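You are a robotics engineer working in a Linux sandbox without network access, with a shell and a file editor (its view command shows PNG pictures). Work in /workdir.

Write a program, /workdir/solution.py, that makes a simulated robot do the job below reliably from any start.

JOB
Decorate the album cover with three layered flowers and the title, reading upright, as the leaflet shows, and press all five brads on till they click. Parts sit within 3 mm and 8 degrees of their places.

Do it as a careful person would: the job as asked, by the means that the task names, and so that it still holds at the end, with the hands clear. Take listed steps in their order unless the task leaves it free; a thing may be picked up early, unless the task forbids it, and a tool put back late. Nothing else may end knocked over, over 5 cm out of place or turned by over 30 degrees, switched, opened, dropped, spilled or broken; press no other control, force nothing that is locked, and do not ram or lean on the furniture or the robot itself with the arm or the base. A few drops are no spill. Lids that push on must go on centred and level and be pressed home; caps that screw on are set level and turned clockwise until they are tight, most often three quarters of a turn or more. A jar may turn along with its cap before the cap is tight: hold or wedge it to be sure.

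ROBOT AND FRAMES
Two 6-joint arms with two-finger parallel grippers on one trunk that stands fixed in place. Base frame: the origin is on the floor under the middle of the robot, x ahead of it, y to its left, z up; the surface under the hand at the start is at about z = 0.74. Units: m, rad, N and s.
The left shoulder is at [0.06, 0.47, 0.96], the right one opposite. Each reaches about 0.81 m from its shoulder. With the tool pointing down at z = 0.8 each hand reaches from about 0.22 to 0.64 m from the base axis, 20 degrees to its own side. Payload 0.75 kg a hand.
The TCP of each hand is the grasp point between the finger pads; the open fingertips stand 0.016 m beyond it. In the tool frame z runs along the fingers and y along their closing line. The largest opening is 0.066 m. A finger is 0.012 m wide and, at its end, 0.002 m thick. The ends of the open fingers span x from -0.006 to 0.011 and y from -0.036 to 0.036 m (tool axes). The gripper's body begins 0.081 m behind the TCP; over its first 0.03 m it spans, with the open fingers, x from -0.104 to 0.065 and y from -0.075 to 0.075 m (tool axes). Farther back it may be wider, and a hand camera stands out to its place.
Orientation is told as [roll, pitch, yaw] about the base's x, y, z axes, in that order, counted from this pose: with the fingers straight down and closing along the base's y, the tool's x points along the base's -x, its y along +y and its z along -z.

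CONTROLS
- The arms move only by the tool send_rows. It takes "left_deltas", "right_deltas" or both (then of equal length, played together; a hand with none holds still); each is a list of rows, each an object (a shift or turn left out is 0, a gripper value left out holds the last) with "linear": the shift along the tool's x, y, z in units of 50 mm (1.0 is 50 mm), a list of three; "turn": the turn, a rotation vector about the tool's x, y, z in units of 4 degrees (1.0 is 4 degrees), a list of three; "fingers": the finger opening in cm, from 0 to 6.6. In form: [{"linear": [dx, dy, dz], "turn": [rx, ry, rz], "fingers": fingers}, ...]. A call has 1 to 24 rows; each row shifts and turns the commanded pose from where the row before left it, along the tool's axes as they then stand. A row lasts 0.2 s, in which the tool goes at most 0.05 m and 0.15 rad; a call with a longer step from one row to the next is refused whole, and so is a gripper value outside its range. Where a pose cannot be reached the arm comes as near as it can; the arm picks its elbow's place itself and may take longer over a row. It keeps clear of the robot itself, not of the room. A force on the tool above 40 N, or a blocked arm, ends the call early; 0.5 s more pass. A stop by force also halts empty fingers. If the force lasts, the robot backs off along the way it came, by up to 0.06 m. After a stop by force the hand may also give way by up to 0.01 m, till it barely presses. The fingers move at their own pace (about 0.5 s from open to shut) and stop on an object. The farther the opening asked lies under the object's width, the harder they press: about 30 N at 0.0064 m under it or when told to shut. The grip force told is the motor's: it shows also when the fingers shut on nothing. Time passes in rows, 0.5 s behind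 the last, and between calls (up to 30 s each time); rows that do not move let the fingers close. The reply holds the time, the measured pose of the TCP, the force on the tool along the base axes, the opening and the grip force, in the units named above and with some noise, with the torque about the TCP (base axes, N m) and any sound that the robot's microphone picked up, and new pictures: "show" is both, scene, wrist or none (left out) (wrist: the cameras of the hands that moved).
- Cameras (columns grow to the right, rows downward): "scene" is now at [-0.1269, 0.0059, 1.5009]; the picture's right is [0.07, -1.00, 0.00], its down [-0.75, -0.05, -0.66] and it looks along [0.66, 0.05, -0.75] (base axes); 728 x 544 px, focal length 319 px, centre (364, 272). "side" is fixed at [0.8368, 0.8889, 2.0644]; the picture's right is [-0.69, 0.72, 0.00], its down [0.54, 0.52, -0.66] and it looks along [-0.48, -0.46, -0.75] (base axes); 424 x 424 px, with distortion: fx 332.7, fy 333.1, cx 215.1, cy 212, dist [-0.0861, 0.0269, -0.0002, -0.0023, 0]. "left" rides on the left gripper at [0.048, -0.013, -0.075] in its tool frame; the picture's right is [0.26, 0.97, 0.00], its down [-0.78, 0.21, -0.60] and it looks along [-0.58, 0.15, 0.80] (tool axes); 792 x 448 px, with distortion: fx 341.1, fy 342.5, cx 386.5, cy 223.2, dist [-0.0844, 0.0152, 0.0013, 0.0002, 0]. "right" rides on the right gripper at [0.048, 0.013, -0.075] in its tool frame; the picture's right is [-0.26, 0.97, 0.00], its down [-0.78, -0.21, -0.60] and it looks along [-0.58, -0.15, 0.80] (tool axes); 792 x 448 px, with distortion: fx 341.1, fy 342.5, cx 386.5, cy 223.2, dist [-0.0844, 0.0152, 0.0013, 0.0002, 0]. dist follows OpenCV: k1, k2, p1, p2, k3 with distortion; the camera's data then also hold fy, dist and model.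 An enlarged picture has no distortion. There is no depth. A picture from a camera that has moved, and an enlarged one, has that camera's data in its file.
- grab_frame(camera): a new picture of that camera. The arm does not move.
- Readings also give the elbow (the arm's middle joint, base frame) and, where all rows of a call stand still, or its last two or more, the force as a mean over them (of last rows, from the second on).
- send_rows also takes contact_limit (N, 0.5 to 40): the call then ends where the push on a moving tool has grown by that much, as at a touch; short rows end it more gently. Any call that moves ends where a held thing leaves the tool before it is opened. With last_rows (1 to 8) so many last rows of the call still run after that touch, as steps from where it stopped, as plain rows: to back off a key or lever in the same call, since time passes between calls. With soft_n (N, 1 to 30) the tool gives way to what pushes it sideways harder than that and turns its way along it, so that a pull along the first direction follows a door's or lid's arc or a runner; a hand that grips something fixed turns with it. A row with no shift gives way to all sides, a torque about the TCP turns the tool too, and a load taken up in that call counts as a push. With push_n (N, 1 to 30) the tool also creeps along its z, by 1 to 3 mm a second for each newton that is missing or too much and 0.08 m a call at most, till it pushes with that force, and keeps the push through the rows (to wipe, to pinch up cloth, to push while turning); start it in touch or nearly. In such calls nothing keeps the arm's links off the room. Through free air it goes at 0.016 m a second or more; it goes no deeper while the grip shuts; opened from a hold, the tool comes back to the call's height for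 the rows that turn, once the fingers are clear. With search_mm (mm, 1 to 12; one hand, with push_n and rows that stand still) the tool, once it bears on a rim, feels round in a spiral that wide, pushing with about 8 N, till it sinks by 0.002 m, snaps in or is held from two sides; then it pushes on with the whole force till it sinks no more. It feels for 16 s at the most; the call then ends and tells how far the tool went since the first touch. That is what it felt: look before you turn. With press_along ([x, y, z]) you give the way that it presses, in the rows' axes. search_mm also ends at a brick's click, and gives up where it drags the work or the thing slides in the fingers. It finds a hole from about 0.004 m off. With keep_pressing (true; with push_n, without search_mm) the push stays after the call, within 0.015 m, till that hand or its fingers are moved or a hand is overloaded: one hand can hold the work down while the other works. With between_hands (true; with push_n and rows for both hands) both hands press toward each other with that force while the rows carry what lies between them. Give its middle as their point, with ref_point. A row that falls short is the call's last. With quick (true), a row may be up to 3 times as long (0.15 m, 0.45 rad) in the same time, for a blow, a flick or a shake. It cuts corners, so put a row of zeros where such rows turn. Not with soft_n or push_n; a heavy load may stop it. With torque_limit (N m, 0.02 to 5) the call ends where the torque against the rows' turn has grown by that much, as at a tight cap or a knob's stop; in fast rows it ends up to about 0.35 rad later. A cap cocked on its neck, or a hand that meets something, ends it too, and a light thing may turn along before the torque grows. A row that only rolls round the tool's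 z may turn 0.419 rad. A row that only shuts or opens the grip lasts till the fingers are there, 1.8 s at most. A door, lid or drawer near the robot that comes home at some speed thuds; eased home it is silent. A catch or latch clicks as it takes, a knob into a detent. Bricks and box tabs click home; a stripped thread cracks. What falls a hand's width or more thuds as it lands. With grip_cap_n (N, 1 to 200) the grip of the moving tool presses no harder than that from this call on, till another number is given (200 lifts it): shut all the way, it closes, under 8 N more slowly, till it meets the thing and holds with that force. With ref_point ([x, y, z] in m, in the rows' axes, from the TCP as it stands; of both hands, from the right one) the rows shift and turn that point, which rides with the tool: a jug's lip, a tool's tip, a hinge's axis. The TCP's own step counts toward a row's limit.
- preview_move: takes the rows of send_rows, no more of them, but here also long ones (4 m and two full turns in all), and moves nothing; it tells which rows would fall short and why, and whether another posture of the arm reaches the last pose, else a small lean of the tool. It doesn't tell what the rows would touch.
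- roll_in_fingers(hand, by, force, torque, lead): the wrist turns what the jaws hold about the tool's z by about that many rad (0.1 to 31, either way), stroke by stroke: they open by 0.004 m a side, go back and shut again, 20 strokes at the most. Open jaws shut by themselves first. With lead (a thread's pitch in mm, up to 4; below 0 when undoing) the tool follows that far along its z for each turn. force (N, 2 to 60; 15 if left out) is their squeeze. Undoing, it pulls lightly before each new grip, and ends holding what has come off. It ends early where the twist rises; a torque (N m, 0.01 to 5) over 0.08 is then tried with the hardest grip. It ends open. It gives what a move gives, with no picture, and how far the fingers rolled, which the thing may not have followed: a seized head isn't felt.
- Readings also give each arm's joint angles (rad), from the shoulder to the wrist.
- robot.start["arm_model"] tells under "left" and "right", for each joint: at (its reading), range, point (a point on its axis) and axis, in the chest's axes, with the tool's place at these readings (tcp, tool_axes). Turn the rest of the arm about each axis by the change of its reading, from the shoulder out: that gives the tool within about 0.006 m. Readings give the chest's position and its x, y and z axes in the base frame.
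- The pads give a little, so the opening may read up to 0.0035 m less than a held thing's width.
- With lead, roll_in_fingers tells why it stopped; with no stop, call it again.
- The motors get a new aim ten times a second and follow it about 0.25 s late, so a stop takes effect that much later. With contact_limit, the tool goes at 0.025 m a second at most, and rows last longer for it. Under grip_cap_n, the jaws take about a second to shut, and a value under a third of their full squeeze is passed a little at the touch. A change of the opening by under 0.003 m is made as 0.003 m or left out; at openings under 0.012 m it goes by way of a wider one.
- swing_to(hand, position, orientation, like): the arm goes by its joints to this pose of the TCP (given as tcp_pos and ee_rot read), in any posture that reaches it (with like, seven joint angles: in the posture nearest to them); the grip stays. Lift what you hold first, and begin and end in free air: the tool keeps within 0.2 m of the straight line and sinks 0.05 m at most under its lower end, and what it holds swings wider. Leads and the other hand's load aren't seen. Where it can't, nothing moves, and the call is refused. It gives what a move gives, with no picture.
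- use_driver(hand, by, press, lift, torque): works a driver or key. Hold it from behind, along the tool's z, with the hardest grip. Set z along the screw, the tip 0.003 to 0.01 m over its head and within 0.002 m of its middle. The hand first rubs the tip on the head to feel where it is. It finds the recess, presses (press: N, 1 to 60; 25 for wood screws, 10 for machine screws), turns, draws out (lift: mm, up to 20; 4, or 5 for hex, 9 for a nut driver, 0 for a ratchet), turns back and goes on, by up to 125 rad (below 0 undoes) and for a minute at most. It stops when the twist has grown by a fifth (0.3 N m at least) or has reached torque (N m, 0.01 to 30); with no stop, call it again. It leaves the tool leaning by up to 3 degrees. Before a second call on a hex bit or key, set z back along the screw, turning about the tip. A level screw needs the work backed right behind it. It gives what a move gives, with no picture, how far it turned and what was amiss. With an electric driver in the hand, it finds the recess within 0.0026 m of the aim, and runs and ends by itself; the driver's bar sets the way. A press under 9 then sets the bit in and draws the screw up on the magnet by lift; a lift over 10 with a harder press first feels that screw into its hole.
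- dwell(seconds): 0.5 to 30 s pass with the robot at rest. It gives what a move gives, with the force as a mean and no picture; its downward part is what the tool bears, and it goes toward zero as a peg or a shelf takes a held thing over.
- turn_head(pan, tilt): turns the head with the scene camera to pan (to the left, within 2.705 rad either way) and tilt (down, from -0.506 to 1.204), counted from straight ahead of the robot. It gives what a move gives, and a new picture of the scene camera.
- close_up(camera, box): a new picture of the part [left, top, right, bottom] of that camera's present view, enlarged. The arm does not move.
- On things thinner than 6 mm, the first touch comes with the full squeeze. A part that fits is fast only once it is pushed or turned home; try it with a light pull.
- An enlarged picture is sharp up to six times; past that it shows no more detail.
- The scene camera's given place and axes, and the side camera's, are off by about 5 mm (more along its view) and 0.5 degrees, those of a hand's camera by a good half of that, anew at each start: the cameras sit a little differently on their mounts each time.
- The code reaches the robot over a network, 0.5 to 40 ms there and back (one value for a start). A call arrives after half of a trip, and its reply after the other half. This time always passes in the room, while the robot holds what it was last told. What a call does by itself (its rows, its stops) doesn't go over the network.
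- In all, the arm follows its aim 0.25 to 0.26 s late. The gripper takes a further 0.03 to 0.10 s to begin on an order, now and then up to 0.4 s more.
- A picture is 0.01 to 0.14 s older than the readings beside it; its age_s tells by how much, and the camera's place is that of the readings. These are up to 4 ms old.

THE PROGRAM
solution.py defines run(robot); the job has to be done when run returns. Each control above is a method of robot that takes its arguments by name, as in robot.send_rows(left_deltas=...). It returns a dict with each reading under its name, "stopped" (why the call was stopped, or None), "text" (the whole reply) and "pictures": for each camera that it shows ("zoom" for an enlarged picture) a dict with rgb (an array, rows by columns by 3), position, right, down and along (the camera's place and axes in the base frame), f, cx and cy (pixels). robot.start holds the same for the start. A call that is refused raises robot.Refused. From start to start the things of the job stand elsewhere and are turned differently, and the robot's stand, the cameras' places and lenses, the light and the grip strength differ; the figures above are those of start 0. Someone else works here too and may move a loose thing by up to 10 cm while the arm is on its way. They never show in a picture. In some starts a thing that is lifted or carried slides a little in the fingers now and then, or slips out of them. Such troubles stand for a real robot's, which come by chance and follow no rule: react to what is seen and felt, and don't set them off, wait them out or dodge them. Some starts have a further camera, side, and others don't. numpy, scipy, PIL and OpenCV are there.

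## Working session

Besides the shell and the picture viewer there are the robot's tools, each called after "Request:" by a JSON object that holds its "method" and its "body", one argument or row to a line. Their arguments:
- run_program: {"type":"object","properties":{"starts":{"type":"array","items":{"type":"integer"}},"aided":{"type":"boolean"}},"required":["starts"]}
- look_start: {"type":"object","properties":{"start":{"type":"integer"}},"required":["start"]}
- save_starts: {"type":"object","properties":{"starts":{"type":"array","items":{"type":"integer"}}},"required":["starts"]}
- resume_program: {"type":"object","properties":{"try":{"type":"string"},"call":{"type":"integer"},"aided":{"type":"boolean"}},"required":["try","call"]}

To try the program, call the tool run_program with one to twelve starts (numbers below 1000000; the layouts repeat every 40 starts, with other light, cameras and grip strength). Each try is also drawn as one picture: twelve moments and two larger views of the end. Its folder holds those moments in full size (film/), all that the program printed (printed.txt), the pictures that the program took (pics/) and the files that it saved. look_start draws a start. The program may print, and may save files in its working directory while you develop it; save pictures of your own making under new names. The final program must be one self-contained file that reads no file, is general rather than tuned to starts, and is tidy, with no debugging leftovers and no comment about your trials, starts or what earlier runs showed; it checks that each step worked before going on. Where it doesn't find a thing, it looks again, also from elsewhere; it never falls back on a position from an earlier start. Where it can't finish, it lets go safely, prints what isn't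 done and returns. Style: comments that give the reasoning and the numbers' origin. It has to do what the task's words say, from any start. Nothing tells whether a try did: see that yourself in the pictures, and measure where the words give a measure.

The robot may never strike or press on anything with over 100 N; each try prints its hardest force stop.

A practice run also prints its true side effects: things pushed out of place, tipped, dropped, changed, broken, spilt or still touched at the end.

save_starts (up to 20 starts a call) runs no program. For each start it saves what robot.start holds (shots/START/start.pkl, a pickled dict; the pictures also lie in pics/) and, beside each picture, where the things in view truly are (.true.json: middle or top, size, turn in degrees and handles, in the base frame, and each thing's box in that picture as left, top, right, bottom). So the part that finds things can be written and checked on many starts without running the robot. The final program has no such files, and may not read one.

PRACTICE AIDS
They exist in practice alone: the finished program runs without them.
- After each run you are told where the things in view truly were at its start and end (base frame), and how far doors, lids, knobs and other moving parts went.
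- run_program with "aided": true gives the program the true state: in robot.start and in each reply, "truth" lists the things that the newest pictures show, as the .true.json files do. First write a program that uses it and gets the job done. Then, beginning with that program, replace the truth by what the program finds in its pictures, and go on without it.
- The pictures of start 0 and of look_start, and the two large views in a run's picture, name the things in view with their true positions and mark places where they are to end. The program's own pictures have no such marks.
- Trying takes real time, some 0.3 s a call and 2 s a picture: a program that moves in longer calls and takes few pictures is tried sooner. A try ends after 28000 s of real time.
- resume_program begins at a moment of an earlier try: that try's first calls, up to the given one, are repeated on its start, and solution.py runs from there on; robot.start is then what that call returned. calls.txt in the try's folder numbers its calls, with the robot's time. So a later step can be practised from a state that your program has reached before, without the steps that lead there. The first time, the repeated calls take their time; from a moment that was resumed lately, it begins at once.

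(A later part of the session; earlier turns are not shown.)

```bash
cd /workdir; cat src/f_job.py
```

```text
# ---------------------------------------------------------------------------------------------
# The job
# ---------------------------------------------------------------------------------------------

# From the leaflet: about where each flower's post is, and its colours from the bottom up.
FLOWERS = [((90, 45), ("yellow", "orange", "white")),
           ((95, -55), ("red", "pink", "yellow")),
           ((-15, 58), ("white", "brown", "teal"))]
TITLE_POSTS = [(-10, -8), (-10, -82)]
FLOWER_TIP, TITLE_TIP = 22.0, 12.0
# The higher a layer lies on the post, the less room is left for the fingertips under it.
LAYERS = {"large": Rosette(26.0, 8, (25.24, 1.03, 0.25, -0.23), grip_depth=5.5),
          "medium": Rosette(19.7, 7, (19.30, 0.79, 0, -0.14), grip_depth=5.0),
          "small": Rosette(14.1, 6, (13.80, 0.55, -0.13), grip_depth=4.5)}


# The middles of the head camera's enlarged pictures, each 210 by 260.
TILES = list(itertools.product((-70, 110), (230, 0, -230)))
# What the head camera cannot see is most likely right behind the board's far edge.
BLIND_SPOT = shift(BOARD_HALF[X], -200, 0)


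def try_in_turn(step, *choices):
    """Try a step with one choice of arguments after the other, until it works."""
    for arguments in choices[:-1]:
        try:
            return step(*arguments)
        except Trouble as trouble:
            print(f"Looking again: {trouble}.")
    return step(*choices[-1])


class Job:
    def __init__(self, robot):
        self.robot = robot
        self.arms = [Arm(robot, hand) for hand in ("left", "right")]
        self.board = self.map = self.overview = None
        self.parts, self.posts = [], []

    # ----- Looking -----

    def zoom(self, points):
        """An enlarged picture of the head camera that holds these points."""
        pixels, size = self.overview.project(points), self.overview.size
        half = (np.ptp(pixels, axis=0) / size).max() * size / 2
        middle = np.clip((pixels.min(0) + pixels.max(0)) / 2, half, size - half)
        box = np.r_[middle - half, middle + half].round().astype(int).tolist()
        return View(self.robot.close_up(camera="scene", box=box)["pictures"]["zoom"], self.overview.pose)

    def tiles(self):
        """The whole board and its rim, enlarged, with the arms out of the way."""
        for arm in self.arms:
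            arm.park()
        return [self.zoom(np.array(list(itertools.product((x - 105, x + 105), (y - 130, y + 130), [0]))))
                for x, y in TILES]

    def map_board(self, pan, tilt):
        """Find the board, its marks, the posts and the parts, with the head turned like this."""
        for arm in self.arms:
            arm.park()
        picture = self.robot.turn_head(pan=pan, tilt=tilt)["pictures"]["scene"]
        rough = find_board(picture)
        if rough is None:
            raise Trouble("the album cover is not to be seen")
        self.overview = View(picture, inv(rough) @ told_pose(picture))
        views = self.tiles()
        self.map = BoardMap(views)
        self.overview.pose = views[0].pose
        seen = told_pose(picture) @ inv(self.overview.pose)
        self.board = shift(*seen[:2, 3], TABLE_HEIGHT + BOARD_THICKNESS) @ turn(Z, yaw_of(seen))
        for arm in self.arms:
            arm.board = self.board
        self.list_parts(views)
        self.survey(views)

    def find_post(self, views, near, tip):
        foot = Part("post", Disc(5.65), "cream", shift(*near, COVER_TOP), tip)
        view = min(views, key=lambda view: view.off_centre(foot.place[:3, 3]))
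        found = foot.sightings(view, near, 15, [COVER_TOP])
        if not found:
            raise Trouble("a post is not where the leaflet shows it")
        self.posts.append(Block(found[0][0], 0, 0, 2.5, tip))
        return found[0][0]

    def list_parts(self, views):
        """The parts in the leaflet's order: layer by layer, then the title, then the brads."""
        self.parts, self.posts = [], []
        posts = [self.find_post(views, near, FLOWER_TIP) for near, _ in FLOWERS]
        for layer, (size, shape) in enumerate(LAYERS.items()):
            for post, (_, colours) in zip(posts, FLOWERS):
                self.parts.append(Part(f"{size} {colours[layer]} rosette", shape, colours[layer],
                                       post @ shift(0, 0, (layer + 0.5) * shape.height), FLOWER_TIP))
        left, right = (self.find_post(views, near, TITLE_TIP) for near in TITLE_POSTS)
        along = (left - right)[:3, 3]
        place = (left + right) / 2 @ turn(Z, np.arctan2(-along[X], along[Y])) @ shift(0, 0, Title.height / 2)
        self.parts.append(Part("title", Title(), "cream", place, TITLE_TIP))
        seats = ([(post @ shift(0, 0, len(LAYERS) * Rosette.height), FLOWER_TIP) for post in posts]
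                 + [(post @ shift(0, 0, Title.height), TITLE_TIP) for post in (left, right)])
        brad = Brad()
        for number, (seat, tip) in enumerate(seats, 1):
            self.parts.append(Part(f"brad {number}", brad, "copper", seat @ shift(0, 0, Brad.height / 2), tip))

    def is_new(self, shape, pose):
        """Whether a find is a loose part, and neither a finished one nor an empty stand."""
        if isinstance(shape, Brad) and norm(pose[:2, 3] - STANDS, axis=1).min() < 9:
            return False
        return not any(part.done and part.shape is shape and apart(part.place, pose) < 10 for part in self.parts)

    def survey(self, views):
        """Find the parts that are still loose in the head camera's pictures."""
        for shape, kin in itertools.groupby([part for part in self.parts if not part.done], lambda part: part.shape):
            kin = list(kin)
            finds = [find for part in (kin[:1] if isinstance(shape, Brad) else kin)
                     for view, middle in zip(views, TILES)
                     for find in part.sightings(view, middle, 140, [6], 8 if isinstance(shape, Brad) else 2)]
            taken = [part.place for part in self.parts if part.done and part.shape is shape]
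            finds = [(pose, quality, view) for pose, quality, view in distinct(finds) if self.is_new(shape, pose)
                     and all(apart(view.slid(pose, place[Z, 3]), place) > 8 for place in taken)]
            # Parts of one shape share out the finds by colour, which keeps orange and brown apart.
            gaps = np.array([[part.off_colour(view, pose) - 0.02 * quality + 1e-4 * rank for pose, quality, view in finds]
                             for rank, part in enumerate(kin)])
            for part in kin:
                part.known = False
            for row, column in zip(*linear_sum_assignment(np.minimum(gaps, 0.09))):
                if gaps[row, column] < 0.09:
                    pose, _, view = finds[column]
                    kin[row].seen_at(view, pose)
        NOTE('survey', parts=[(p.name, p.pose if p.known else None, p.place) for p in self.parts], pics=[v.index for v in views], pose=views[0].pose, B=self.board)

    def look(self, arm, **options):
        """A picture from the hand at rest, matched to the map; the arm learns from it where it is."""
        arm.send([arm.aim], show="wrist", **options)
        view = View(arm.reply["pictures"][arm.hand], arm.tool @ arm.mount)
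        first = not arm.calibration.sightings
        Fingers(arm.width).hide(view, arm.pose)
        try:
            self.map.register([view], 45 if first else 11)
            before = arm.pose  # dev
            arm.sighted(view.pose)
            NOTE('look', hand=arm.hand, index=view.index, jump=(arm.pose - before)[:3, 3], cam=view.pose)
            arm.grey = view.grey
        except Trouble:
            NOTE('blind', hand=arm.hand, index=view.index)
            if first:
                raise
            view.pose, view.grey = arm.tool @ arm.mount, arm.grey   # off the map the readings must do
        return view

    def clear_way_for(self, arm):
        for other in self.arms:
            if other is not arm:
                other.park()

    def look_from_above(self, arm, spot, height):
        self.clear_way_for(arm)
        outward = arm.outward(spot)
        # For a far spot the hand leans more, which takes it farther and turns its camera outward.
        tilt = np.interp(norm(outward), (650, 750), (30, 46))
        distance = min(norm(outward), 550 + 216 * np.sin(np.radians(tilt)))
        toe = spot - outward * (1 - distance / norm(outward))
        self.lift(arm)
        arm.travel(shift(*toe, height) @ attitude(arm.facing(spot), tilt), fingers=Arm.WIDEST)
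        return self.look(arm)

    def nearest_arm(self, spot):
        return min(self.arms, key=lambda arm: norm(arm.outward(spot)))

    def calibrate(self, arm, x):
        """The first sightings, over the ferns, which unlike the grid don't repeat."""
        views = [self.look_from_above(arm, spot, height)
                 for spot, height in (((x, -50 * arm.chain.sign), 80), ((60 - x, 0), 55))]
        toe, quality = max((measure_toe(view, arm) for view in views), key=lambda fit: fit[1])
        NOTE('toe', hand=arm.hand, toe=toe, quality=quality)
        if quality < 0.5:
            raise Trouble(f"the {arm.hand} hand's fingertips are not seen")
        arm.toe = toe
        # The camera tells the fingertips' distance only roughly; a light touch on the board tells
        # it well. They touch about 1 mm before the corners that the pictures show.
        spot = free_spots(Brad(), [arm], self.blocks(None))[0] + (0, 0, 1)
        touch = shift(*spot) @ attitude(arm.facing(spot[:2]), 30)
        arm.travel(at_height(touch, HOVER), fingers=Brad.width)
        self.set_down(arm, touch)
        view = self.look(arm)
        NOTE('touch', hand=arm.hand, miss=arm.pose[Z, 3] - spot[Z], force=arm.reply[arm.hand + '_force'])
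        if abs(arm.pose[Z, 3] - spot[Z]) < 3.5:
            arm.toe = inv(arm.tool) @ view.slid(arm.pose, spot[Z])
        self.lift(arm)

    def locate(self, part, view, around, reach):
        """Look for the part near a pose, in a hand's picture. Tells whether it is there."""
        others = [other.pose for other in self.parts
                  if other is not part and other.shape is part.shape and other.known]
        levels = {around[Z, 3] - half_height(part.shape, around), ground(around), ground(shift(20, 0, 0) @ around)}
        finds = [find for find in part.sightings(view, around[:2, 3], reach, levels, 4)
                 if self.is_new(part.shape, find[0]) and all(apart(find[0], other) > 8 for other in others)]
        if not finds and around is part.pose:       # glare, or a ground of like colour, may hide its own
            pose, quality = part.examine(view, around, expected=True)
            finds = [(pose, quality, view)] * int(quality > 0.55)
        part.known = False
        if finds:
            pose, quality = part.fit(view, finds[0][0])
            sized, better = part.fit(view, pose, rise=3)
            hangs = part.shape.period and better > quality and sized[Z, 3] > pose[Z, 3] + 2.5
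            part.seen_at(view, sized if hangs else pose)
            NOTE('found', name=part.name, pic=view.index, cam=view.pose, pose=part.pose, quality=quality, lean=float(np.degrees(np.arccos(min(1, pose[Z, Z])))), free=(sized, better))
        else:  # dev
            NOTE('missing', name=part.name, pic=view.index, cam=view.pose, pose=around)
        return part.known

    def find(self, part):
        """Look for a lost part: with the head, then with the hands, from where it was last seen."""
        views = self.tiles()
        self.map.register(views, 5)
        self.survey(views)
        last = BLIND_SPOT if part.pose is None else part.pose
        spots = np.array(list(itertools.product((150, 10, -130), (-330, -200, -70, 70, 200, 330))))
        for spot in sorted(spots, key=lambda spot: norm(spot - last[:2, 3])):
            if not part.known:
                view = self.look_from_above(self.nearest_arm(spot), spot, 80)
                any(self.locate(part, view, shift(x, y, part.shape.height / 2), 38)
                    for x, y, _ in lattice(view.pose[:3, 3], 70, 70).reshape(-1, 3))
        return part.known

    # ----- Handling -----

    def blocks(self, moved):
        return fixtures(self.board) + self.posts + [
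            Block(shift(*part.pose[:3, 3]) @ turn(Z, yaw_of(part.pose)), *part.shape.footprint,
                  part.pose[Z, 3] + half_height(part.shape, part.pose))
            for part in self.parts if part is not moved and part.known]

    def choose_brad(self, part):
        """The brads are all alike: give this post the one that is easiest to bring there."""
        def cost(brad):
            start = Station(brad.shape, brad.pose, self.arms, self.blocks(brad))
            return best_move(start, end, self.arms).cost, start.least_cost

        end = last_station(part, self.arms, self.blocks(None))
        loose = [brad for brad in self.parts if brad.shape is part.shape and brad.known and not brad.done]
        best = min(loose, key=cost, default=part)
        part.pose, part.known, best.pose, best.known = best.pose, best.known, part.pose, part.known

    def approach(self, part):
        """Plan the part's next move and bring the hand over it. Gives that move, and the grip as
        the toe's pose in the part's frame."""
        for _ in range(4):
            planned = part.pose
            move = next_move(part, self.arms, self.blocks(part))
            NOTE('move', name=part.name, cost=move.cost, hand=move.arm.hand, take=move.take, put=move.put)
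            self.clear_way_for(move.arm)
            move.arm.travel(at_height(move.take, HOVER), fingers=part.shape.width + 16)
            if not self.locate(part, self.look(move.arm), planned, 35):
                break
            change = twist(inv(planned) @ part.pose)
            if norm(change[:3]) < 3 and norm(change[3:]) < 0.15:
                return move, inv(planned) @ move.take
        raise Trouble(f"the {part.name} is no longer where it was seen")

    def pick(self, arm, part, grip):
        """Take hold of the part under the hand."""
        take = part.pose @ grip
        up = part.pose[:3, Z] if part.shape.period else np.eye(3)[Z]
        clear = part.pose[Z, 3] + half_height(part.shape, part.pose) + 10 - take[Z, 3]
        arm.line(shift(*clear * up) @ take, fingers=part.shape.width + 8)
        arm.settle(shift(*(clear - 3) * up) @ take, across=2, height=5)
        arm.line(shift(*2 * up) @ take, step=3)
        arm.settle(take, across=0.9, height=0.9, patience=4)
        before = arm.pose
        view = self.look(arm, fingers=0, grip_cap_n=part.shape.squeeze)
        pose, quality = part.fit(view, shift(0, 0, max(0, arm.pose[Z, 3] - before[Z, 3])) @ part.pose)
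        NOTE('gripped', name=part.name, pic=view.index, cam=view.pose, pose=pose, quality=quality, free=part.fit(view, pose, rise=3), before=before, toe=arm.pose, take=take, width=arm.width)
        if not part.held_at(arm.width):
            raise Trouble(f"the fingers have missed the {part.name}")
        arm.load = inv(arm.pose) @ pose

    def lift(self, arm):
        if arm.pose[Z, 3] < HOVER - 10:
            arm.sink(-6)
            arm.line(at_height(arm.pose, HOVER))

    def measure_load(self, arm, part):
        """Find the part in the fingers anew: it may have slid."""
        view = self.look(arm)
        expected = arm.carried
        rise = 0 if isinstance(part.shape, Brad) else 3
        pose, quality = part.fit(view, expected, rise=rise)
        if quality < 0.6:
            fits = [part.fit(view, rough @ turn(Z, angle), rise=rise) for angle in (0, -0.2, 0.2)
                    for rough in search(view, part.shape, part.colour, [expected, shift(0, 0, -rise) @ expected], 12, 1)]
            pose, quality = max([(pose, quality)] + fits, key=lambda fit: fit[1])
        NOTE('held', name=part.name, pic=view.index, cam=view.pose, pose=pose, quality=quality, free=part.fit(view, pose, rise=3), change=twist(inv(expected) @ pose)[[0, 1, 2, 5]] * (1, 1, 1, 57.3), width=arm.width, place=part.place)
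        if quality < 0.4 or not part.held_at(arm.width):
            raise Trouble(f"the {part.name} does not sit in the fingers as it should")
        arm.load = inv(arm.pose) @ pose

    def thread(self, arm, part):
        """Lower the held part's hole over the post's tip."""
        half = part.shape.height / 2
        on_tip = part.tip + half
        self.measure_load(arm, part)
        arm.line(at_height(part.goal(arm.carried), on_tip + 8) @ inv(arm.load), step=6)
        for _ in range(5):
            self.measure_load(arm, part)
            entry = at_height(part.goal(arm.carried), on_tip - 0.3) @ inv(arm.load)
            if not arm.reaches(entry):
                break
            # The title has to meet two posts at once, so it may hardly be turned.
            arm.settle(entry, across=0.55, height=2.2, angle=0.012 if isinstance(part.shape, Title) else 0.03,
                       point=apply(arm.load, (0, 0, -half)), above=4)
            above = arm.carried  # dev
            arm.sink(arm.carried[Z, 3] - on_tip + 5)
            if arm.carried[Z, 3] > on_tip - 2:
                arm.sink(6)
            NOTE('sunk', name=part.name, above=above, pose=arm.carried, place=part.place, tip=on_tip)
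            self.measure_load(arm, part)
            if arm.carried[Z, 3] < on_tip - 1.5 and apart(arm.carried, part.place) < 1.8:
                return
            arm.sink(-6)
        raise Trouble(f"the {part.name} does not go onto its post")

    def lay_down(self, arm, part, level):
        """Lead a threaded part down toward this level, but keep the fingertips off the layer below."""
        goal = at_height(part.goal(arm.carried) @ inv(arm.load), level - part.shape.height / 2 + 2.5)
        if goal[Z, 3] < arm.pose[Z, 3] - 1.5:
            arm.line(goal, step=2)
        elif isinstance(part.shape, Brad):
            arm.follow([arm.q])         # ease off, or the opening fingers would drop onto the flower

    def set_down(self, arm, goal):
        """Lower the hand until its load, or a fingertip, rests lightly on the board."""
        arm.line(shift(0, 0, 8) @ goal, step=8)
        for _ in range(6):
            height = arm.pose[Z, 3]
            arm.sink(6)
            if height - arm.pose[Z, 3] < 1.5 and arm.pose[Z, 3] < goal[Z, 3] + 8:
                return

    def let_go(self, arm):
        arm.load = None
        arm.send([arm.aim], fingers=arm.width + 10)
        self.lift(arm)

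    def carry(self, part):
        """One move of a part, to its place or to a spot on the way there, and a look at the result."""
        move, grip = self.approach(part)
        arm = move.arm
        target = frame((move.put @ inv(grip))[:3, :3], move.station.pose[:3, 3])
        self.pick(arm, part, grip)
        if part.on_post():              # it only has to be turned
            goal = at_height(part.place, arm.carried[Z, 3]) @ inv(arm.load)
            arm.settle(goal, across=1.5, height=2, angle=0.03, point=arm.load[:3, 3])
        else:
            self.lift(arm)
            arm.travel(at_height(target @ inv(arm.load), HOVER))
            if move.station.final:
                self.thread(arm, part)
                self.lay_down(arm, part, target[Z, 3])
            else:
                self.set_down(arm, target @ inv(arm.load))
        self.let_go(arm)
        part.pose = part.place if move.station.final else move.station.pose
        if move.put[Z, X] < 0:          # with the camera below, the hand sees too little
            view = self.look_from_above(arm, target[:2, 3], HOVER)
        else:
            view = self.look(arm)
        self.locate(part, view, part.pose, 25)

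    def press_home(self, part):
        """Push on the head of a brad with the shut fingertips, harder and harder, till it clicks.

        In a grip it would slide between the fingers first. Push fits take 6 to 24 N.
        """
        move, _ = self.approach(part)
        if not part.on_post():
            return
        arm = move.arm
        head = frame(move.take[:3, :3], apply(part.pose, (0, 0, Brad.height / 2)))
        arm.line(shift(0, 0, 9) @ head, step=6, fingers=0)
        arm.settle(head, across=0.9, height=2.2, angle=0.05, above=5)
        arm.sink(arm.pose[Z, 3] - head[Z, 3] + 2)
        for force in (10, 14, 18, 22, 26):
            if not self.clicked():
                arm.press(force)
                NOTE('press', force=force, clicks=arm.clicks, read=arm.reply[arm.hand + '_force'], pose=arm.pose, place=part.place)
            if apart(arm.pose, head) > 4.5:
                break                   # about to slip off
        self.lift(arm)
        if not self.clicked():
            raise Trouble(f"the {part.name} does not click")

    def clicked(self):
        """Whether a brad has clicked since the last one that was finished."""
        return any(arm.clicks for arm in self.arms)

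    def free_hands(self, part):
        """After a mishap: put what is still in the fingers on a free spot, and get clear."""
        for arm in self.arms:
            if arm.load is not None:
                part.pose = arm.carried
                if arm.width > 2:
                    self.lift(arm)
                    spot = free_spots(part.shape, [arm], self.blocks(part))[0]
                    toe = shift(*spot) @ attitude(arm.facing(spot[:2]), np.degrees(np.arcsin(arm.pose[Z, X])))
                    arm.travel(at_height(toe, HOVER))
                    part.pose = at_height(toe @ arm.load, spot[Z] + half_height(part.shape, part.pose))
                    self.set_down(arm, part.pose @ inv(arm.load))
                self.let_go(arm)
            elif arm.pose[Z, 3] < HOVER - 10:
                self.let_go(arm)

    def install(self, part):
        """Bring a part to its place; after each mishap it is looked for afresh."""
        fastens = isinstance(part.shape, Brad)
        if fastens:
            self.choose_brad(part)
        for arm in self.arms:
            arm.clicks = 0
        for _ in range(14):
            try:
                self.free_hands(part)
                if not part.known and not self.find(part):
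                    break
                if fastens and part.on_post():
                    self.press_home(part)
                elif not part.in_place():
                    self.carry(part)
            except Trouble as trouble:
                print(f"Looking again: {trouble}.")
                NOTE('trouble', text=str(trouble))
                part.known = False
            part.done = self.clicked() if fastens else part.in_place()
            if part.done:
                break
        self.free_hands(part)
        if not part.done:
            raise Trouble(f"the {part.name} could not be put in its place")
        part.pose, part.known = part.place, True

    def inspect(self):
        """A jolt of the cover can turn a rosette, even under its brad. Gives those that are askew."""
        for post in self.posts[:len(FLOWERS)]:
            spot = post.pose[:2, 3]
            view = self.look_from_above(self.nearest_arm(spot), spot, HOVER)
            for part in self.parts:
                if isinstance(part.shape, Rosette) and apart(part.place, post.pose) < 1:
                    pose, quality = part.examine(view, part.place, expected=True)
                    NOTE('inspected', name=part.name, pic=view.index, cam=view.pose, pose=pose, quality=quality)
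                    if quality > 0.4:
                        part.seen_at(view, part.place @ turn(Z, yaw_of(pose)))
                        part.done = part.in_place()
        return [part for part in self.parts if not part.done]

    def work(self):
        try_in_turn(self.map_board, (0, 0.9), (0.3, 0.85), (-0.3, 0.85), (0, 0.7))
        for arm in reversed(self.arms):
            try_in_turn(self.calibrate, (arm, -10), (arm, 20), (arm, 50))
        unfinished = self.parts
        for _ in range(4):
            for part in unfinished:
                self.install(part)
            unfinished = try_in_turn(self.inspect, (), ())
            if not unfinished:
                return
        raise Trouble("a rosette does not stay straight")


def run(robot):
    job = Job(robot)
    try:
        job.work()
    except Trouble as trouble:
        print(f"Stopped: {trouble}.")
        print("Not done:", ", ".join(part.name for part in job.parts if not part.done) or "everything")
    for arm in job.arms:
        try:
            arm.park()
        except Trouble as trouble:
            print(f"Not parked: {trouble}.")
    job.tiles()  # dev
```

```bash
cd /workdir; cat src/a_geometry.py src/b_arm.py
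```

```text
"""Decorate the album cover: three layered flowers, the title plate and five brads.

The arms are soft and their readings are off by millimetres and degrees, while a hole has to
meet a post within little more than a millimetre. So nothing is done by dead reckoning:

* The head camera maps the board: its printed grid, the ferns on the cover, posts and parts.
* Each hand picture is matched to that map, which tells where the hand truly is. The readings
  are corrected from these sightings and then bridge the last few centimetres.
* Each part is measured where it lies, again in the fingers, and once more in its place.

Lengths are in mm and angles in rad, headings and tilts in degrees. Poses are 4 x 4 matrices,
mostly in the board's frame: origin in the middle of its top, x away from the robot, z up.
"""
import itertools
from collections import namedtuple

import cv2
import numpy as np
from numpy.linalg import inv, norm
from scipy.ndimage import gaussian_filter1d
from scipy.optimize import linear_sum_assignment
from scipy.spatial.transform import Rotation


class Trouble(Exception):
    """A step did not work out; the caller looks again and tries anew."""


# ---------------------------------------------------------------------------------------------
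# Geometry
# ---------------------------------------------------------------------------------------------

X, Y, Z = range(3)


def frame(rotation, position):
    pose = np.eye(4)
    pose[:3, :3], pose[:3, 3] = rotation, position
    return pose


def shift(x, y, z):
    return frame(np.eye(3), (x, y, z))


def turn(axis, angle):
    """The turn about a coordinate axis; an array of angles gives an array of poses."""
    pose = np.tile(np.eye(4), np.shape(angle) + (1, 1))
    a, b = (axis + 1) % 3, (axis + 2) % 3
    pose[..., a, a] = pose[..., b, b] = np.cos(angle)
    pose[..., b, a], pose[..., a, b] = np.sin(angle), -np.sin(angle)
    return pose


def apply(pose, points):
    return np.asarray(points, float) @ pose[:3, :3].T + pose[:3, 3]


def twist(pose):
    """Shift and rotation vector of a pose."""
    return np.r_[pose[:3, 3], Rotation.from_matrix(pose[:3, :3]).as_rotvec()]


def from_twist(values):
    return frame(Rotation.from_rotvec(values[3:]).as_matrix(), values[:3])


def nudged(pose, values):
    """The pose shifted, and turned about its own origin, along the outer axes."""
    return frame(from_twist(values)[:3, :3] @ pose[:3, :3], pose[:3, 3] + values[:3])


def between(start, end, count):
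    """So many even steps along the straight way, the last one being `end`."""
    step = twist(inv(start) @ end) / count
    return [start @ from_twist(step * k) for k in range(1, count + 1)]


def at_height(pose, z):
    return shift(0, 0, z - pose[Z, 3]) @ pose


def apart(one, other):
    """The level distance between two poses."""
    return norm(one[:2, 3] - other[:2, 3])


def yaw_of(pose):
    return np.arctan2(-pose[X, Y], pose[Y, Y])


def wrapped(angle, period=2 * np.pi):
    return (angle + period / 2) % period - period / 2


def ring(radius, z, count=48):
    angle = np.arange(count) * 2 * np.pi / count
    return np.c_[radius * np.cos(angle), radius * np.sin(angle), np.full(count, float(z))]


def attitude(heading, tilt):
    """The tool leaning by `tilt`, fingers toward `heading`, with the hand camera on top.

    At a tilt of 30 degrees that camera looks straight down on what the fingers hold.
    """
    return turn(Z, np.radians(heading)) @ turn(Y, -np.radians(tilt)) @ turn(X, np.pi)


# ---------------------------------------------------------------------------------------------
# Arms
# ---------------------------------------------------------------------------------------------

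class Chain:
    """Kinematics of one arm in the base frame; the dimensions are those of its arm_model."""

    UPPER, FORE, HAND = 305.85, 300.0, 199.74
    RAISED = 1.3748                     # slope of the upper arm when the shoulder reads zero

    def __init__(self, hand):
        self.sign = -1 if hand == "left" else 1     # the left arm counts its rolls backward
        self.shoulder = np.array([60.2, -470.0 * self.sign, 959.9])

    def links(self, q):
        """The TCP's pose, and a point and the direction of each joint's axis."""
        joints = ((Z, q[0], 0), (Y, q[1] - self.RAISED, self.UPPER),
                  (Y, q[2] + self.RAISED - np.pi / 2, self.FORE),
                  (X, q[3], 0), (Y, q[4], 0), (X, q[5], self.HAND))
        pose, points, axes = shift(*self.shoulder), [], []
        for axis, angle, length in joints:
            sign = 1 if axis == Y else self.sign
            points.append(pose[:3, 3])
            axes.append(sign * pose[:3, axis])
            pose = pose @ turn(axis, sign * angle) @ shift(length, 0, 0)
        return pose @ turn(Y, np.pi / 2), np.array(points), np.array(axes)

    def pose(self, q):
        return self.links(q)[0]

    def jacobian(self, q):
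        """Shift and turn of the TCP, along the tool's axes, per rad of each joint."""
        pose, points, axes = self.links(q)
        return np.c_[np.cross(axes, pose[:3, 3] - points) @ pose[:3, :3], axes @ pose[:3, :3]].T

    def joints(self, pose):
        """Joint angles for one or many TCP poses, elbow up; out of reach the arm is straight."""
        wrist = pose[..., :3, 3] - self.HAND * pose[..., :3, Z] - self.shoulder
        waist = np.arctan2(wrist[..., Y], wrist[..., X])
        excess = (wrist ** 2).sum(-1) - self.UPPER ** 2 - self.FORE ** 2
        bend = np.arccos(np.clip(excess / (2 * self.UPPER * self.FORE), -1, 1))
        slope = (np.arctan2(wrist[..., Z], norm(wrist[..., :2], axis=-1))
                 + np.arctan2(self.FORE * np.sin(bend), self.UPPER + self.FORE * np.cos(bend)))
        rest = turn(Y, slope - bend) @ turn(Z, -waist) @ pose @ turn(Y, -np.pi / 2)
        return np.stack([self.sign * waist, self.RAISED - slope, bend + np.pi / 2 - self.RAISED,
                         self.sign * np.arctan2(rest[..., Y, X], -rest[..., Z, X]),
                         np.arccos(np.clip(rest[..., X, X], -1, 1)),
                         self.sign * np.arctan2(rest[..., X, Y], rest[..., X, Z])], -1)


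class Calibration:
    """Where the tool truly is at given joint readings, learnt from the hand's pictures.

    A Gaussian process: each joint has an offset that drifts with the posture, and the board and
    the camera's mount are a little off. It is exact at the latest sighting.
    """

    JOINTS = np.array([0.015, 0.01, 0.01, 0.045, 0.04, 0.045])  # the tool is off by 2 to 6 degrees
    BOARD = np.diag([8.0, 8.0, 3.0]) ** 2               # the head camera's error at the board
    MOUNT = np.diag([3.0] * 3 + [0.008] * 3) ** 2
    NOISE = np.diag([0.5] * 3 + [0.004] * 3) ** 2

    def __init__(self, chain):
        self.chain = chain
        self.sightings = []
        self.postures = self.pulls = np.zeros((0, 6))
        self.base = self.flange = np.eye(4)

    def kinship(self, q):
        """How much a joint's offset in these postures has in common with that in each sighted one."""
        return 1 + 0.1 * np.exp(-((q[..., None, :5] - self.postures[:, :5]) ** 2).sum(-1))

    def add(self, q, tool):
        """At these readings the TCP was seen in this pose."""
        reading = self.chain.pose(q)
        self.sightings = self.sightings[-49:] + [
            (q, self.chain.jacobian(q) * self.JOINTS, np.eye(6, 3) @ reading[:3, :3].T, twist(inv(reading) @ tool))]
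        self.postures, jacobians, axes, errors = (np.vstack(column) for column in zip(*self.sightings))
        count = len(self.sightings)
        table = (np.kron(self.kinship(self.postures), np.ones((6, 6))) * (jacobians @ jacobians.T)
                 + axes @ self.BOARD @ axes.T + np.tile(self.MOUNT, (count, count))
                 + np.kron(np.eye(count), self.NOISE))
        weights = np.linalg.solve(table, errors.ravel())
        self.pulls = (jacobians * weights[:, None]).reshape(count, 6, 6).sum(1) * self.JOINTS
        self.base = shift(*self.BOARD @ axes.T @ weights)
        self.flange = self.flange @ inv(self.pose(q)) @ tool

    def pose(self, q):
        return self.base @ self.chain.pose(q + self.kinship(q) @ self.pulls) @ self.flange

    def joints(self, tool):
        true = self.chain.joints(inv(self.base) @ tool @ inv(self.flange))
        q = true
        for _ in range(3):
            q = true - self.kinship(q) @ self.pulls
        q[..., 5] = wrapped(q[..., 5])
        return q


class Arm:
    """One arm, steered by its "toe": the point midway between the fingertips' lower corners."""

    WIDEST = 66.0
    PARKED = np.array([0.1, -0.35, 2.3, 0, 1.0, -2.6])      # beside the head camera's view of the board
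    # The joints' ranges; the elbow's ends just short of straight, where it would flip over.
    LOWEST = np.array([-3.05, -1.81, 0.25, -3.05, -1.83, -3.05])
    HIGHEST = np.array([3.05, 1.22, 3.1, 3.05, 2.19, 3.05])
    # Weight and friction hold each joint this far (mrad) short of its aim after it has moved down
    # its scale, and after it has moved up, with the elbow nearly straight, half bent and folded.
    ELBOWS = (0.55, 1.3, 2.4)
    LAGS = np.array([[[-3, -57, -32, -3, 3, -4], [3, -6, -8, 2, 10, 4]],
                     [[-3, -52, -15, -3, -4, -4], [3, -5, 2, 2, 3, 4]],
                     [[-3, -33, -11, -3, -6, -4], [3, -1, 6, 2, 1, 4]]])
    STIFFNESS = np.array([130, 230, 230, 80, 140, 10]) * 1000.0         # N mm per rad

    def __init__(self, robot, hand):
        self.robot, self.hand = robot, hand
        self.chain = Chain(hand)
        self.calibration = Calibration(self.chain)
        self.board = np.eye(4)                      # the board's pose, once it has been found
        self.toe = shift(-2, 0, 16)                 # from the TCP; measured in the first pictures
        self.grey = None                            # the board's colour in this hand's camera
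        self.load = None                            # the held part's pose, in the toe's frame
        self.clicks = 0                             # how many have been heard during its moves
        self.take(robot.start)
        self.aim = self.reading
        camera = inv(self.reading) @ told_pose(robot.start["pictures"][hand])
        self.mount = frame(camera[:3, :3], (48, 13 * self.chain.sign, -75))

    def take(self, reply):
        """Keep the readings of a reply."""
        self.reply = reply
        angles = Rotation.from_euler("xyz", reply[self.hand + "_ee_rot"])
        self.reading = frame(angles.as_matrix() @ np.diag([-1, 1, -1]),
                             1000 * np.array(reply[self.hand + "_tcp_pos"]))
        self.q = self.chain.joints(self.reading)
        self.width = 1000 * reply[self.hand + "_width"]
        self.clicks += any(sound in str(reply.get("heard")) for sound in ("click", "snap"))

    def call(self, control, **arguments):
        try:
            self.take(control(**arguments))
            failure = self.reply["stopped"]
        except self.robot.Refused as refusal:
            failure = refusal
        if failure:
            self.aim = self.reading
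            raise Trouble(f"the {self.hand} arm did not get through ({failure})")

    @property
    def tool(self):
        return inv(self.board) @ self.calibration.pose(self.q)

    @property
    def pose(self):
        return self.tool @ self.toe

    @property
    def carried(self):
        return self.pose @ self.load

    def sighted(self, camera):
        """Learn from a picture that has shown the hand camera's true pose."""
        self.calibration.add(self.q, self.board @ camera @ inv(self.mount))

    def joints_for(self, pose):
        """The joint readings at which the toe truly has this pose."""
        return self.calibration.joints(self.board @ pose @ inv(self.toe))

    def send(self, aims, fingers=None, **options):
        """Lead the commanded TCP through these poses (base frame), within the limits of a row."""
        rows = []
        for aim in aims:
            way = twist(inv(self.aim) @ aim)
            for pose in between(self.aim, aim, 1 + int(max(norm(way[:3]) / 49, norm(way[3:]) / 0.148))):
                step = twist(inv(self.aim) @ pose).round(9)
                rows.append({"linear": (step[:3] / 50).tolist(),
                             "turn": (np.degrees(step[3:]) / 4).tolist()})
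                self.aim = pose
        if fingers is not None:
            rows[0]["fingers"] = float(np.clip(fingers, 0, self.WIDEST)) / 10
        for first in range(0, len(rows), 24):
            self.call(self.robot.send_rows, **{self.hand + "_deltas": rows[first:first + 24]}, **options)

    def follow(self, path, trim=0, **options):
        """Go through these joint angles, aiming ahead of each joint by as much as it lags."""
        aims, way = [], np.zeros(6)
        for before, q in zip([self.q] + path, path):
            way = np.clip(way + (q - before) / 0.001, -1, 1)
            down, up = np.apply_along_axis(lambda lags: np.interp(q[2], self.ELBOWS, lags), 0, self.LAGS)
            lead = (up + down + way * (up - down)) / 2000 + trim
            aims.append(self.chain.pose(np.clip(q + lead, self.LOWEST, self.HIGHEST)))
        self.send(aims, **options)

    def outward(self, spot):
        """The level way from the shoulder to a spot."""
        return spot - apply(inv(self.board), self.chain.shoulder)[:2]

    def facing(self, spot):
        """The heading at which the hand gets to this spot most easily."""
        outward = self.outward(spot)
        return np.degrees(np.arctan2(outward[Y], outward[X])) + 25 * self.chain.sign

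    def reaches(self, pose):
        q = self.joints_for(pose)
        return (self.LOWEST < q).all() and (q < self.HIGHEST).all()

    def line(self, goal, step=20.0, **options):
        """Move the toe along a straight line."""
        way = twist(inv(self.pose) @ goal)
        count = 1 + int(max(norm(way[:3]) / step, norm(way[3:]) / 0.1))
        path = self.joints_for(np.array(between(self.pose, goal, count)))
        self.follow(list(self.q + wrapped(path - self.q)), **options)

    def travel(self, goal, **options):
        """Go a long way by the joints, which keeps them in range, and never dip on the way."""
        start, end = self.q, self.joints_for(goal)
        heights = self.pose[Z, 3], goal[Z, 3]
        # With the camera on top the last joint is near one end of its range; to get to the other
        # end the hand spins once round, which swings the fingers and their load lower.
        arch = 45 if abs(end[5] - start[5]) > 2 else 0
        count = 2 + int(max(norm(goal[:3, 3] - self.pose[:3, 3]) / 42, abs(end - start).max() / 0.14))
        path = []
        for share in np.arange(1, count) / count:
            q = start + share * (end - start)
            height = (inv(self.board) @ self.calibration.pose(q) @ self.toe)[Z, 3]
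            wanted = np.interp(share, (0, 1), heights) + arch * min(1, 5 * share, 5 - 5 * share)
            path.append(self.chain.joints(shift(0, 0, max(0, wanted - height)) @ self.chain.pose(q)))
        self.follow(path + [end], **options)

    def settle(self, goal, across, height, angle=0.03, point=(0, 0, 0), above=0.0, patience=7):
        """Correct until `point` (toe frame) is this close to where the goal puts it.

        With `above`, it stops so much higher, on the arc along which `sink` leads to the goal.
        Every move lands a little off, and the big joints move in jerks. So each correction
        uses the lightest joints that can make it, at the price of a slight lean.
        If it takes more than `patience` of them, the hand is touching something or nearly
        stretched, and less and less has to do.
        """
        tolerance = np.array([across, across, height, angle, angle, angle])
        weights = np.array([3, 3, 1.5, 1, 1, 1])
        shear, trim = np.eye(6), np.zeros(6)
        if above:
            arc = self.slopes(point)[:, 1]
            shear[:2, Z] = -arc[:2] / arc[Z]
        for tries in range(20):
            now, wanted = self.pose @ shift(*point), goal @ shift(*point)
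            miss = shear @ np.r_[wanted[:3, 3] - now[:3, 3], twist(wanted @ inv(now))[3:]]
            miss = (miss + (0, 0, above, 0, 0, 0)) / tolerance
            if max(norm(miss[:2]), abs(miss[Z]), norm(miss[3:])) < max(1, tries / patience):
                return
            slopes = shear @ self.slopes(point) / tolerance[:, None]
            for joints in ([3, 4, 5], [0, 3, 4, 5], [0, 2, 3, 4, 5], list(range(6))):
                step = np.zeros(6)
                step[joints] = np.linalg.pinv(slopes[:, joints] * weights[:, None]) @ (miss * weights)
                if norm(miss - slopes @ step) < 0.8:
                    break
            aimed = self.q + step
            self.follow([aimed], trim)
            trim = np.clip(trim + 0.3 * (aimed - self.q), -0.012, 0.012)
        raise Trouble(f"the {self.hand} hand does not come to rest where it should")

    def sink(self, depth, **options):
        """Lower the hand by the shoulder alone: the other joints stay put and add no errors."""
        step = np.eye(6)[1] * -depth / self.slopes((0, 0, 0))[Z, 1]
        self.follow([self.q + share * step for share in (0.25, 0.5, 0.75, 1)], **options)

    def press(self, force):
        """Push straight down. Each joint gets the lead that its share of the force takes; a
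        lower aim alone would make the soft arm shove forward as well."""
        lead = -force * self.slopes((0, 0, 0))[Z] / self.STIFFNESS
        self.follow([self.q + share * lead for share in np.linspace(0.2, 1, 8)])

    def slopes(self, point):
        """Shift and turn of `point` (toe frame), along the board's axes, per rad of each joint."""
        shifts, turns = self.tool[:3, :3] @ self.chain.jacobian(self.q).reshape(2, 3, 6)
        lever = apply(self.pose, point) - self.tool[:3, 3]
        return np.r_[shifts + np.cross(turns.T, lever).T, turns]

    def park(self):
        """Let the robot find its own way to the side, from well above the work."""
        if abs(self.q - self.PARKED).max() < 0.2:
            return
        if self.pose[Z, 3] < 90:
            self.line(at_height(self.pose, 100))
        self.aim = self.chain.pose(self.PARKED)
        angles = Rotation.from_matrix(self.aim[:3, :3] @ np.diag([-1, 1, -1])).as_euler("xyz")
        self.call(self.robot.swing_to, hand=self.hand, position=(self.aim[:3, 3] / 1000).tolist(),
                  orientation=angles.tolist(), like=np.insert(self.PARKED, 2, 0).tolist())
```

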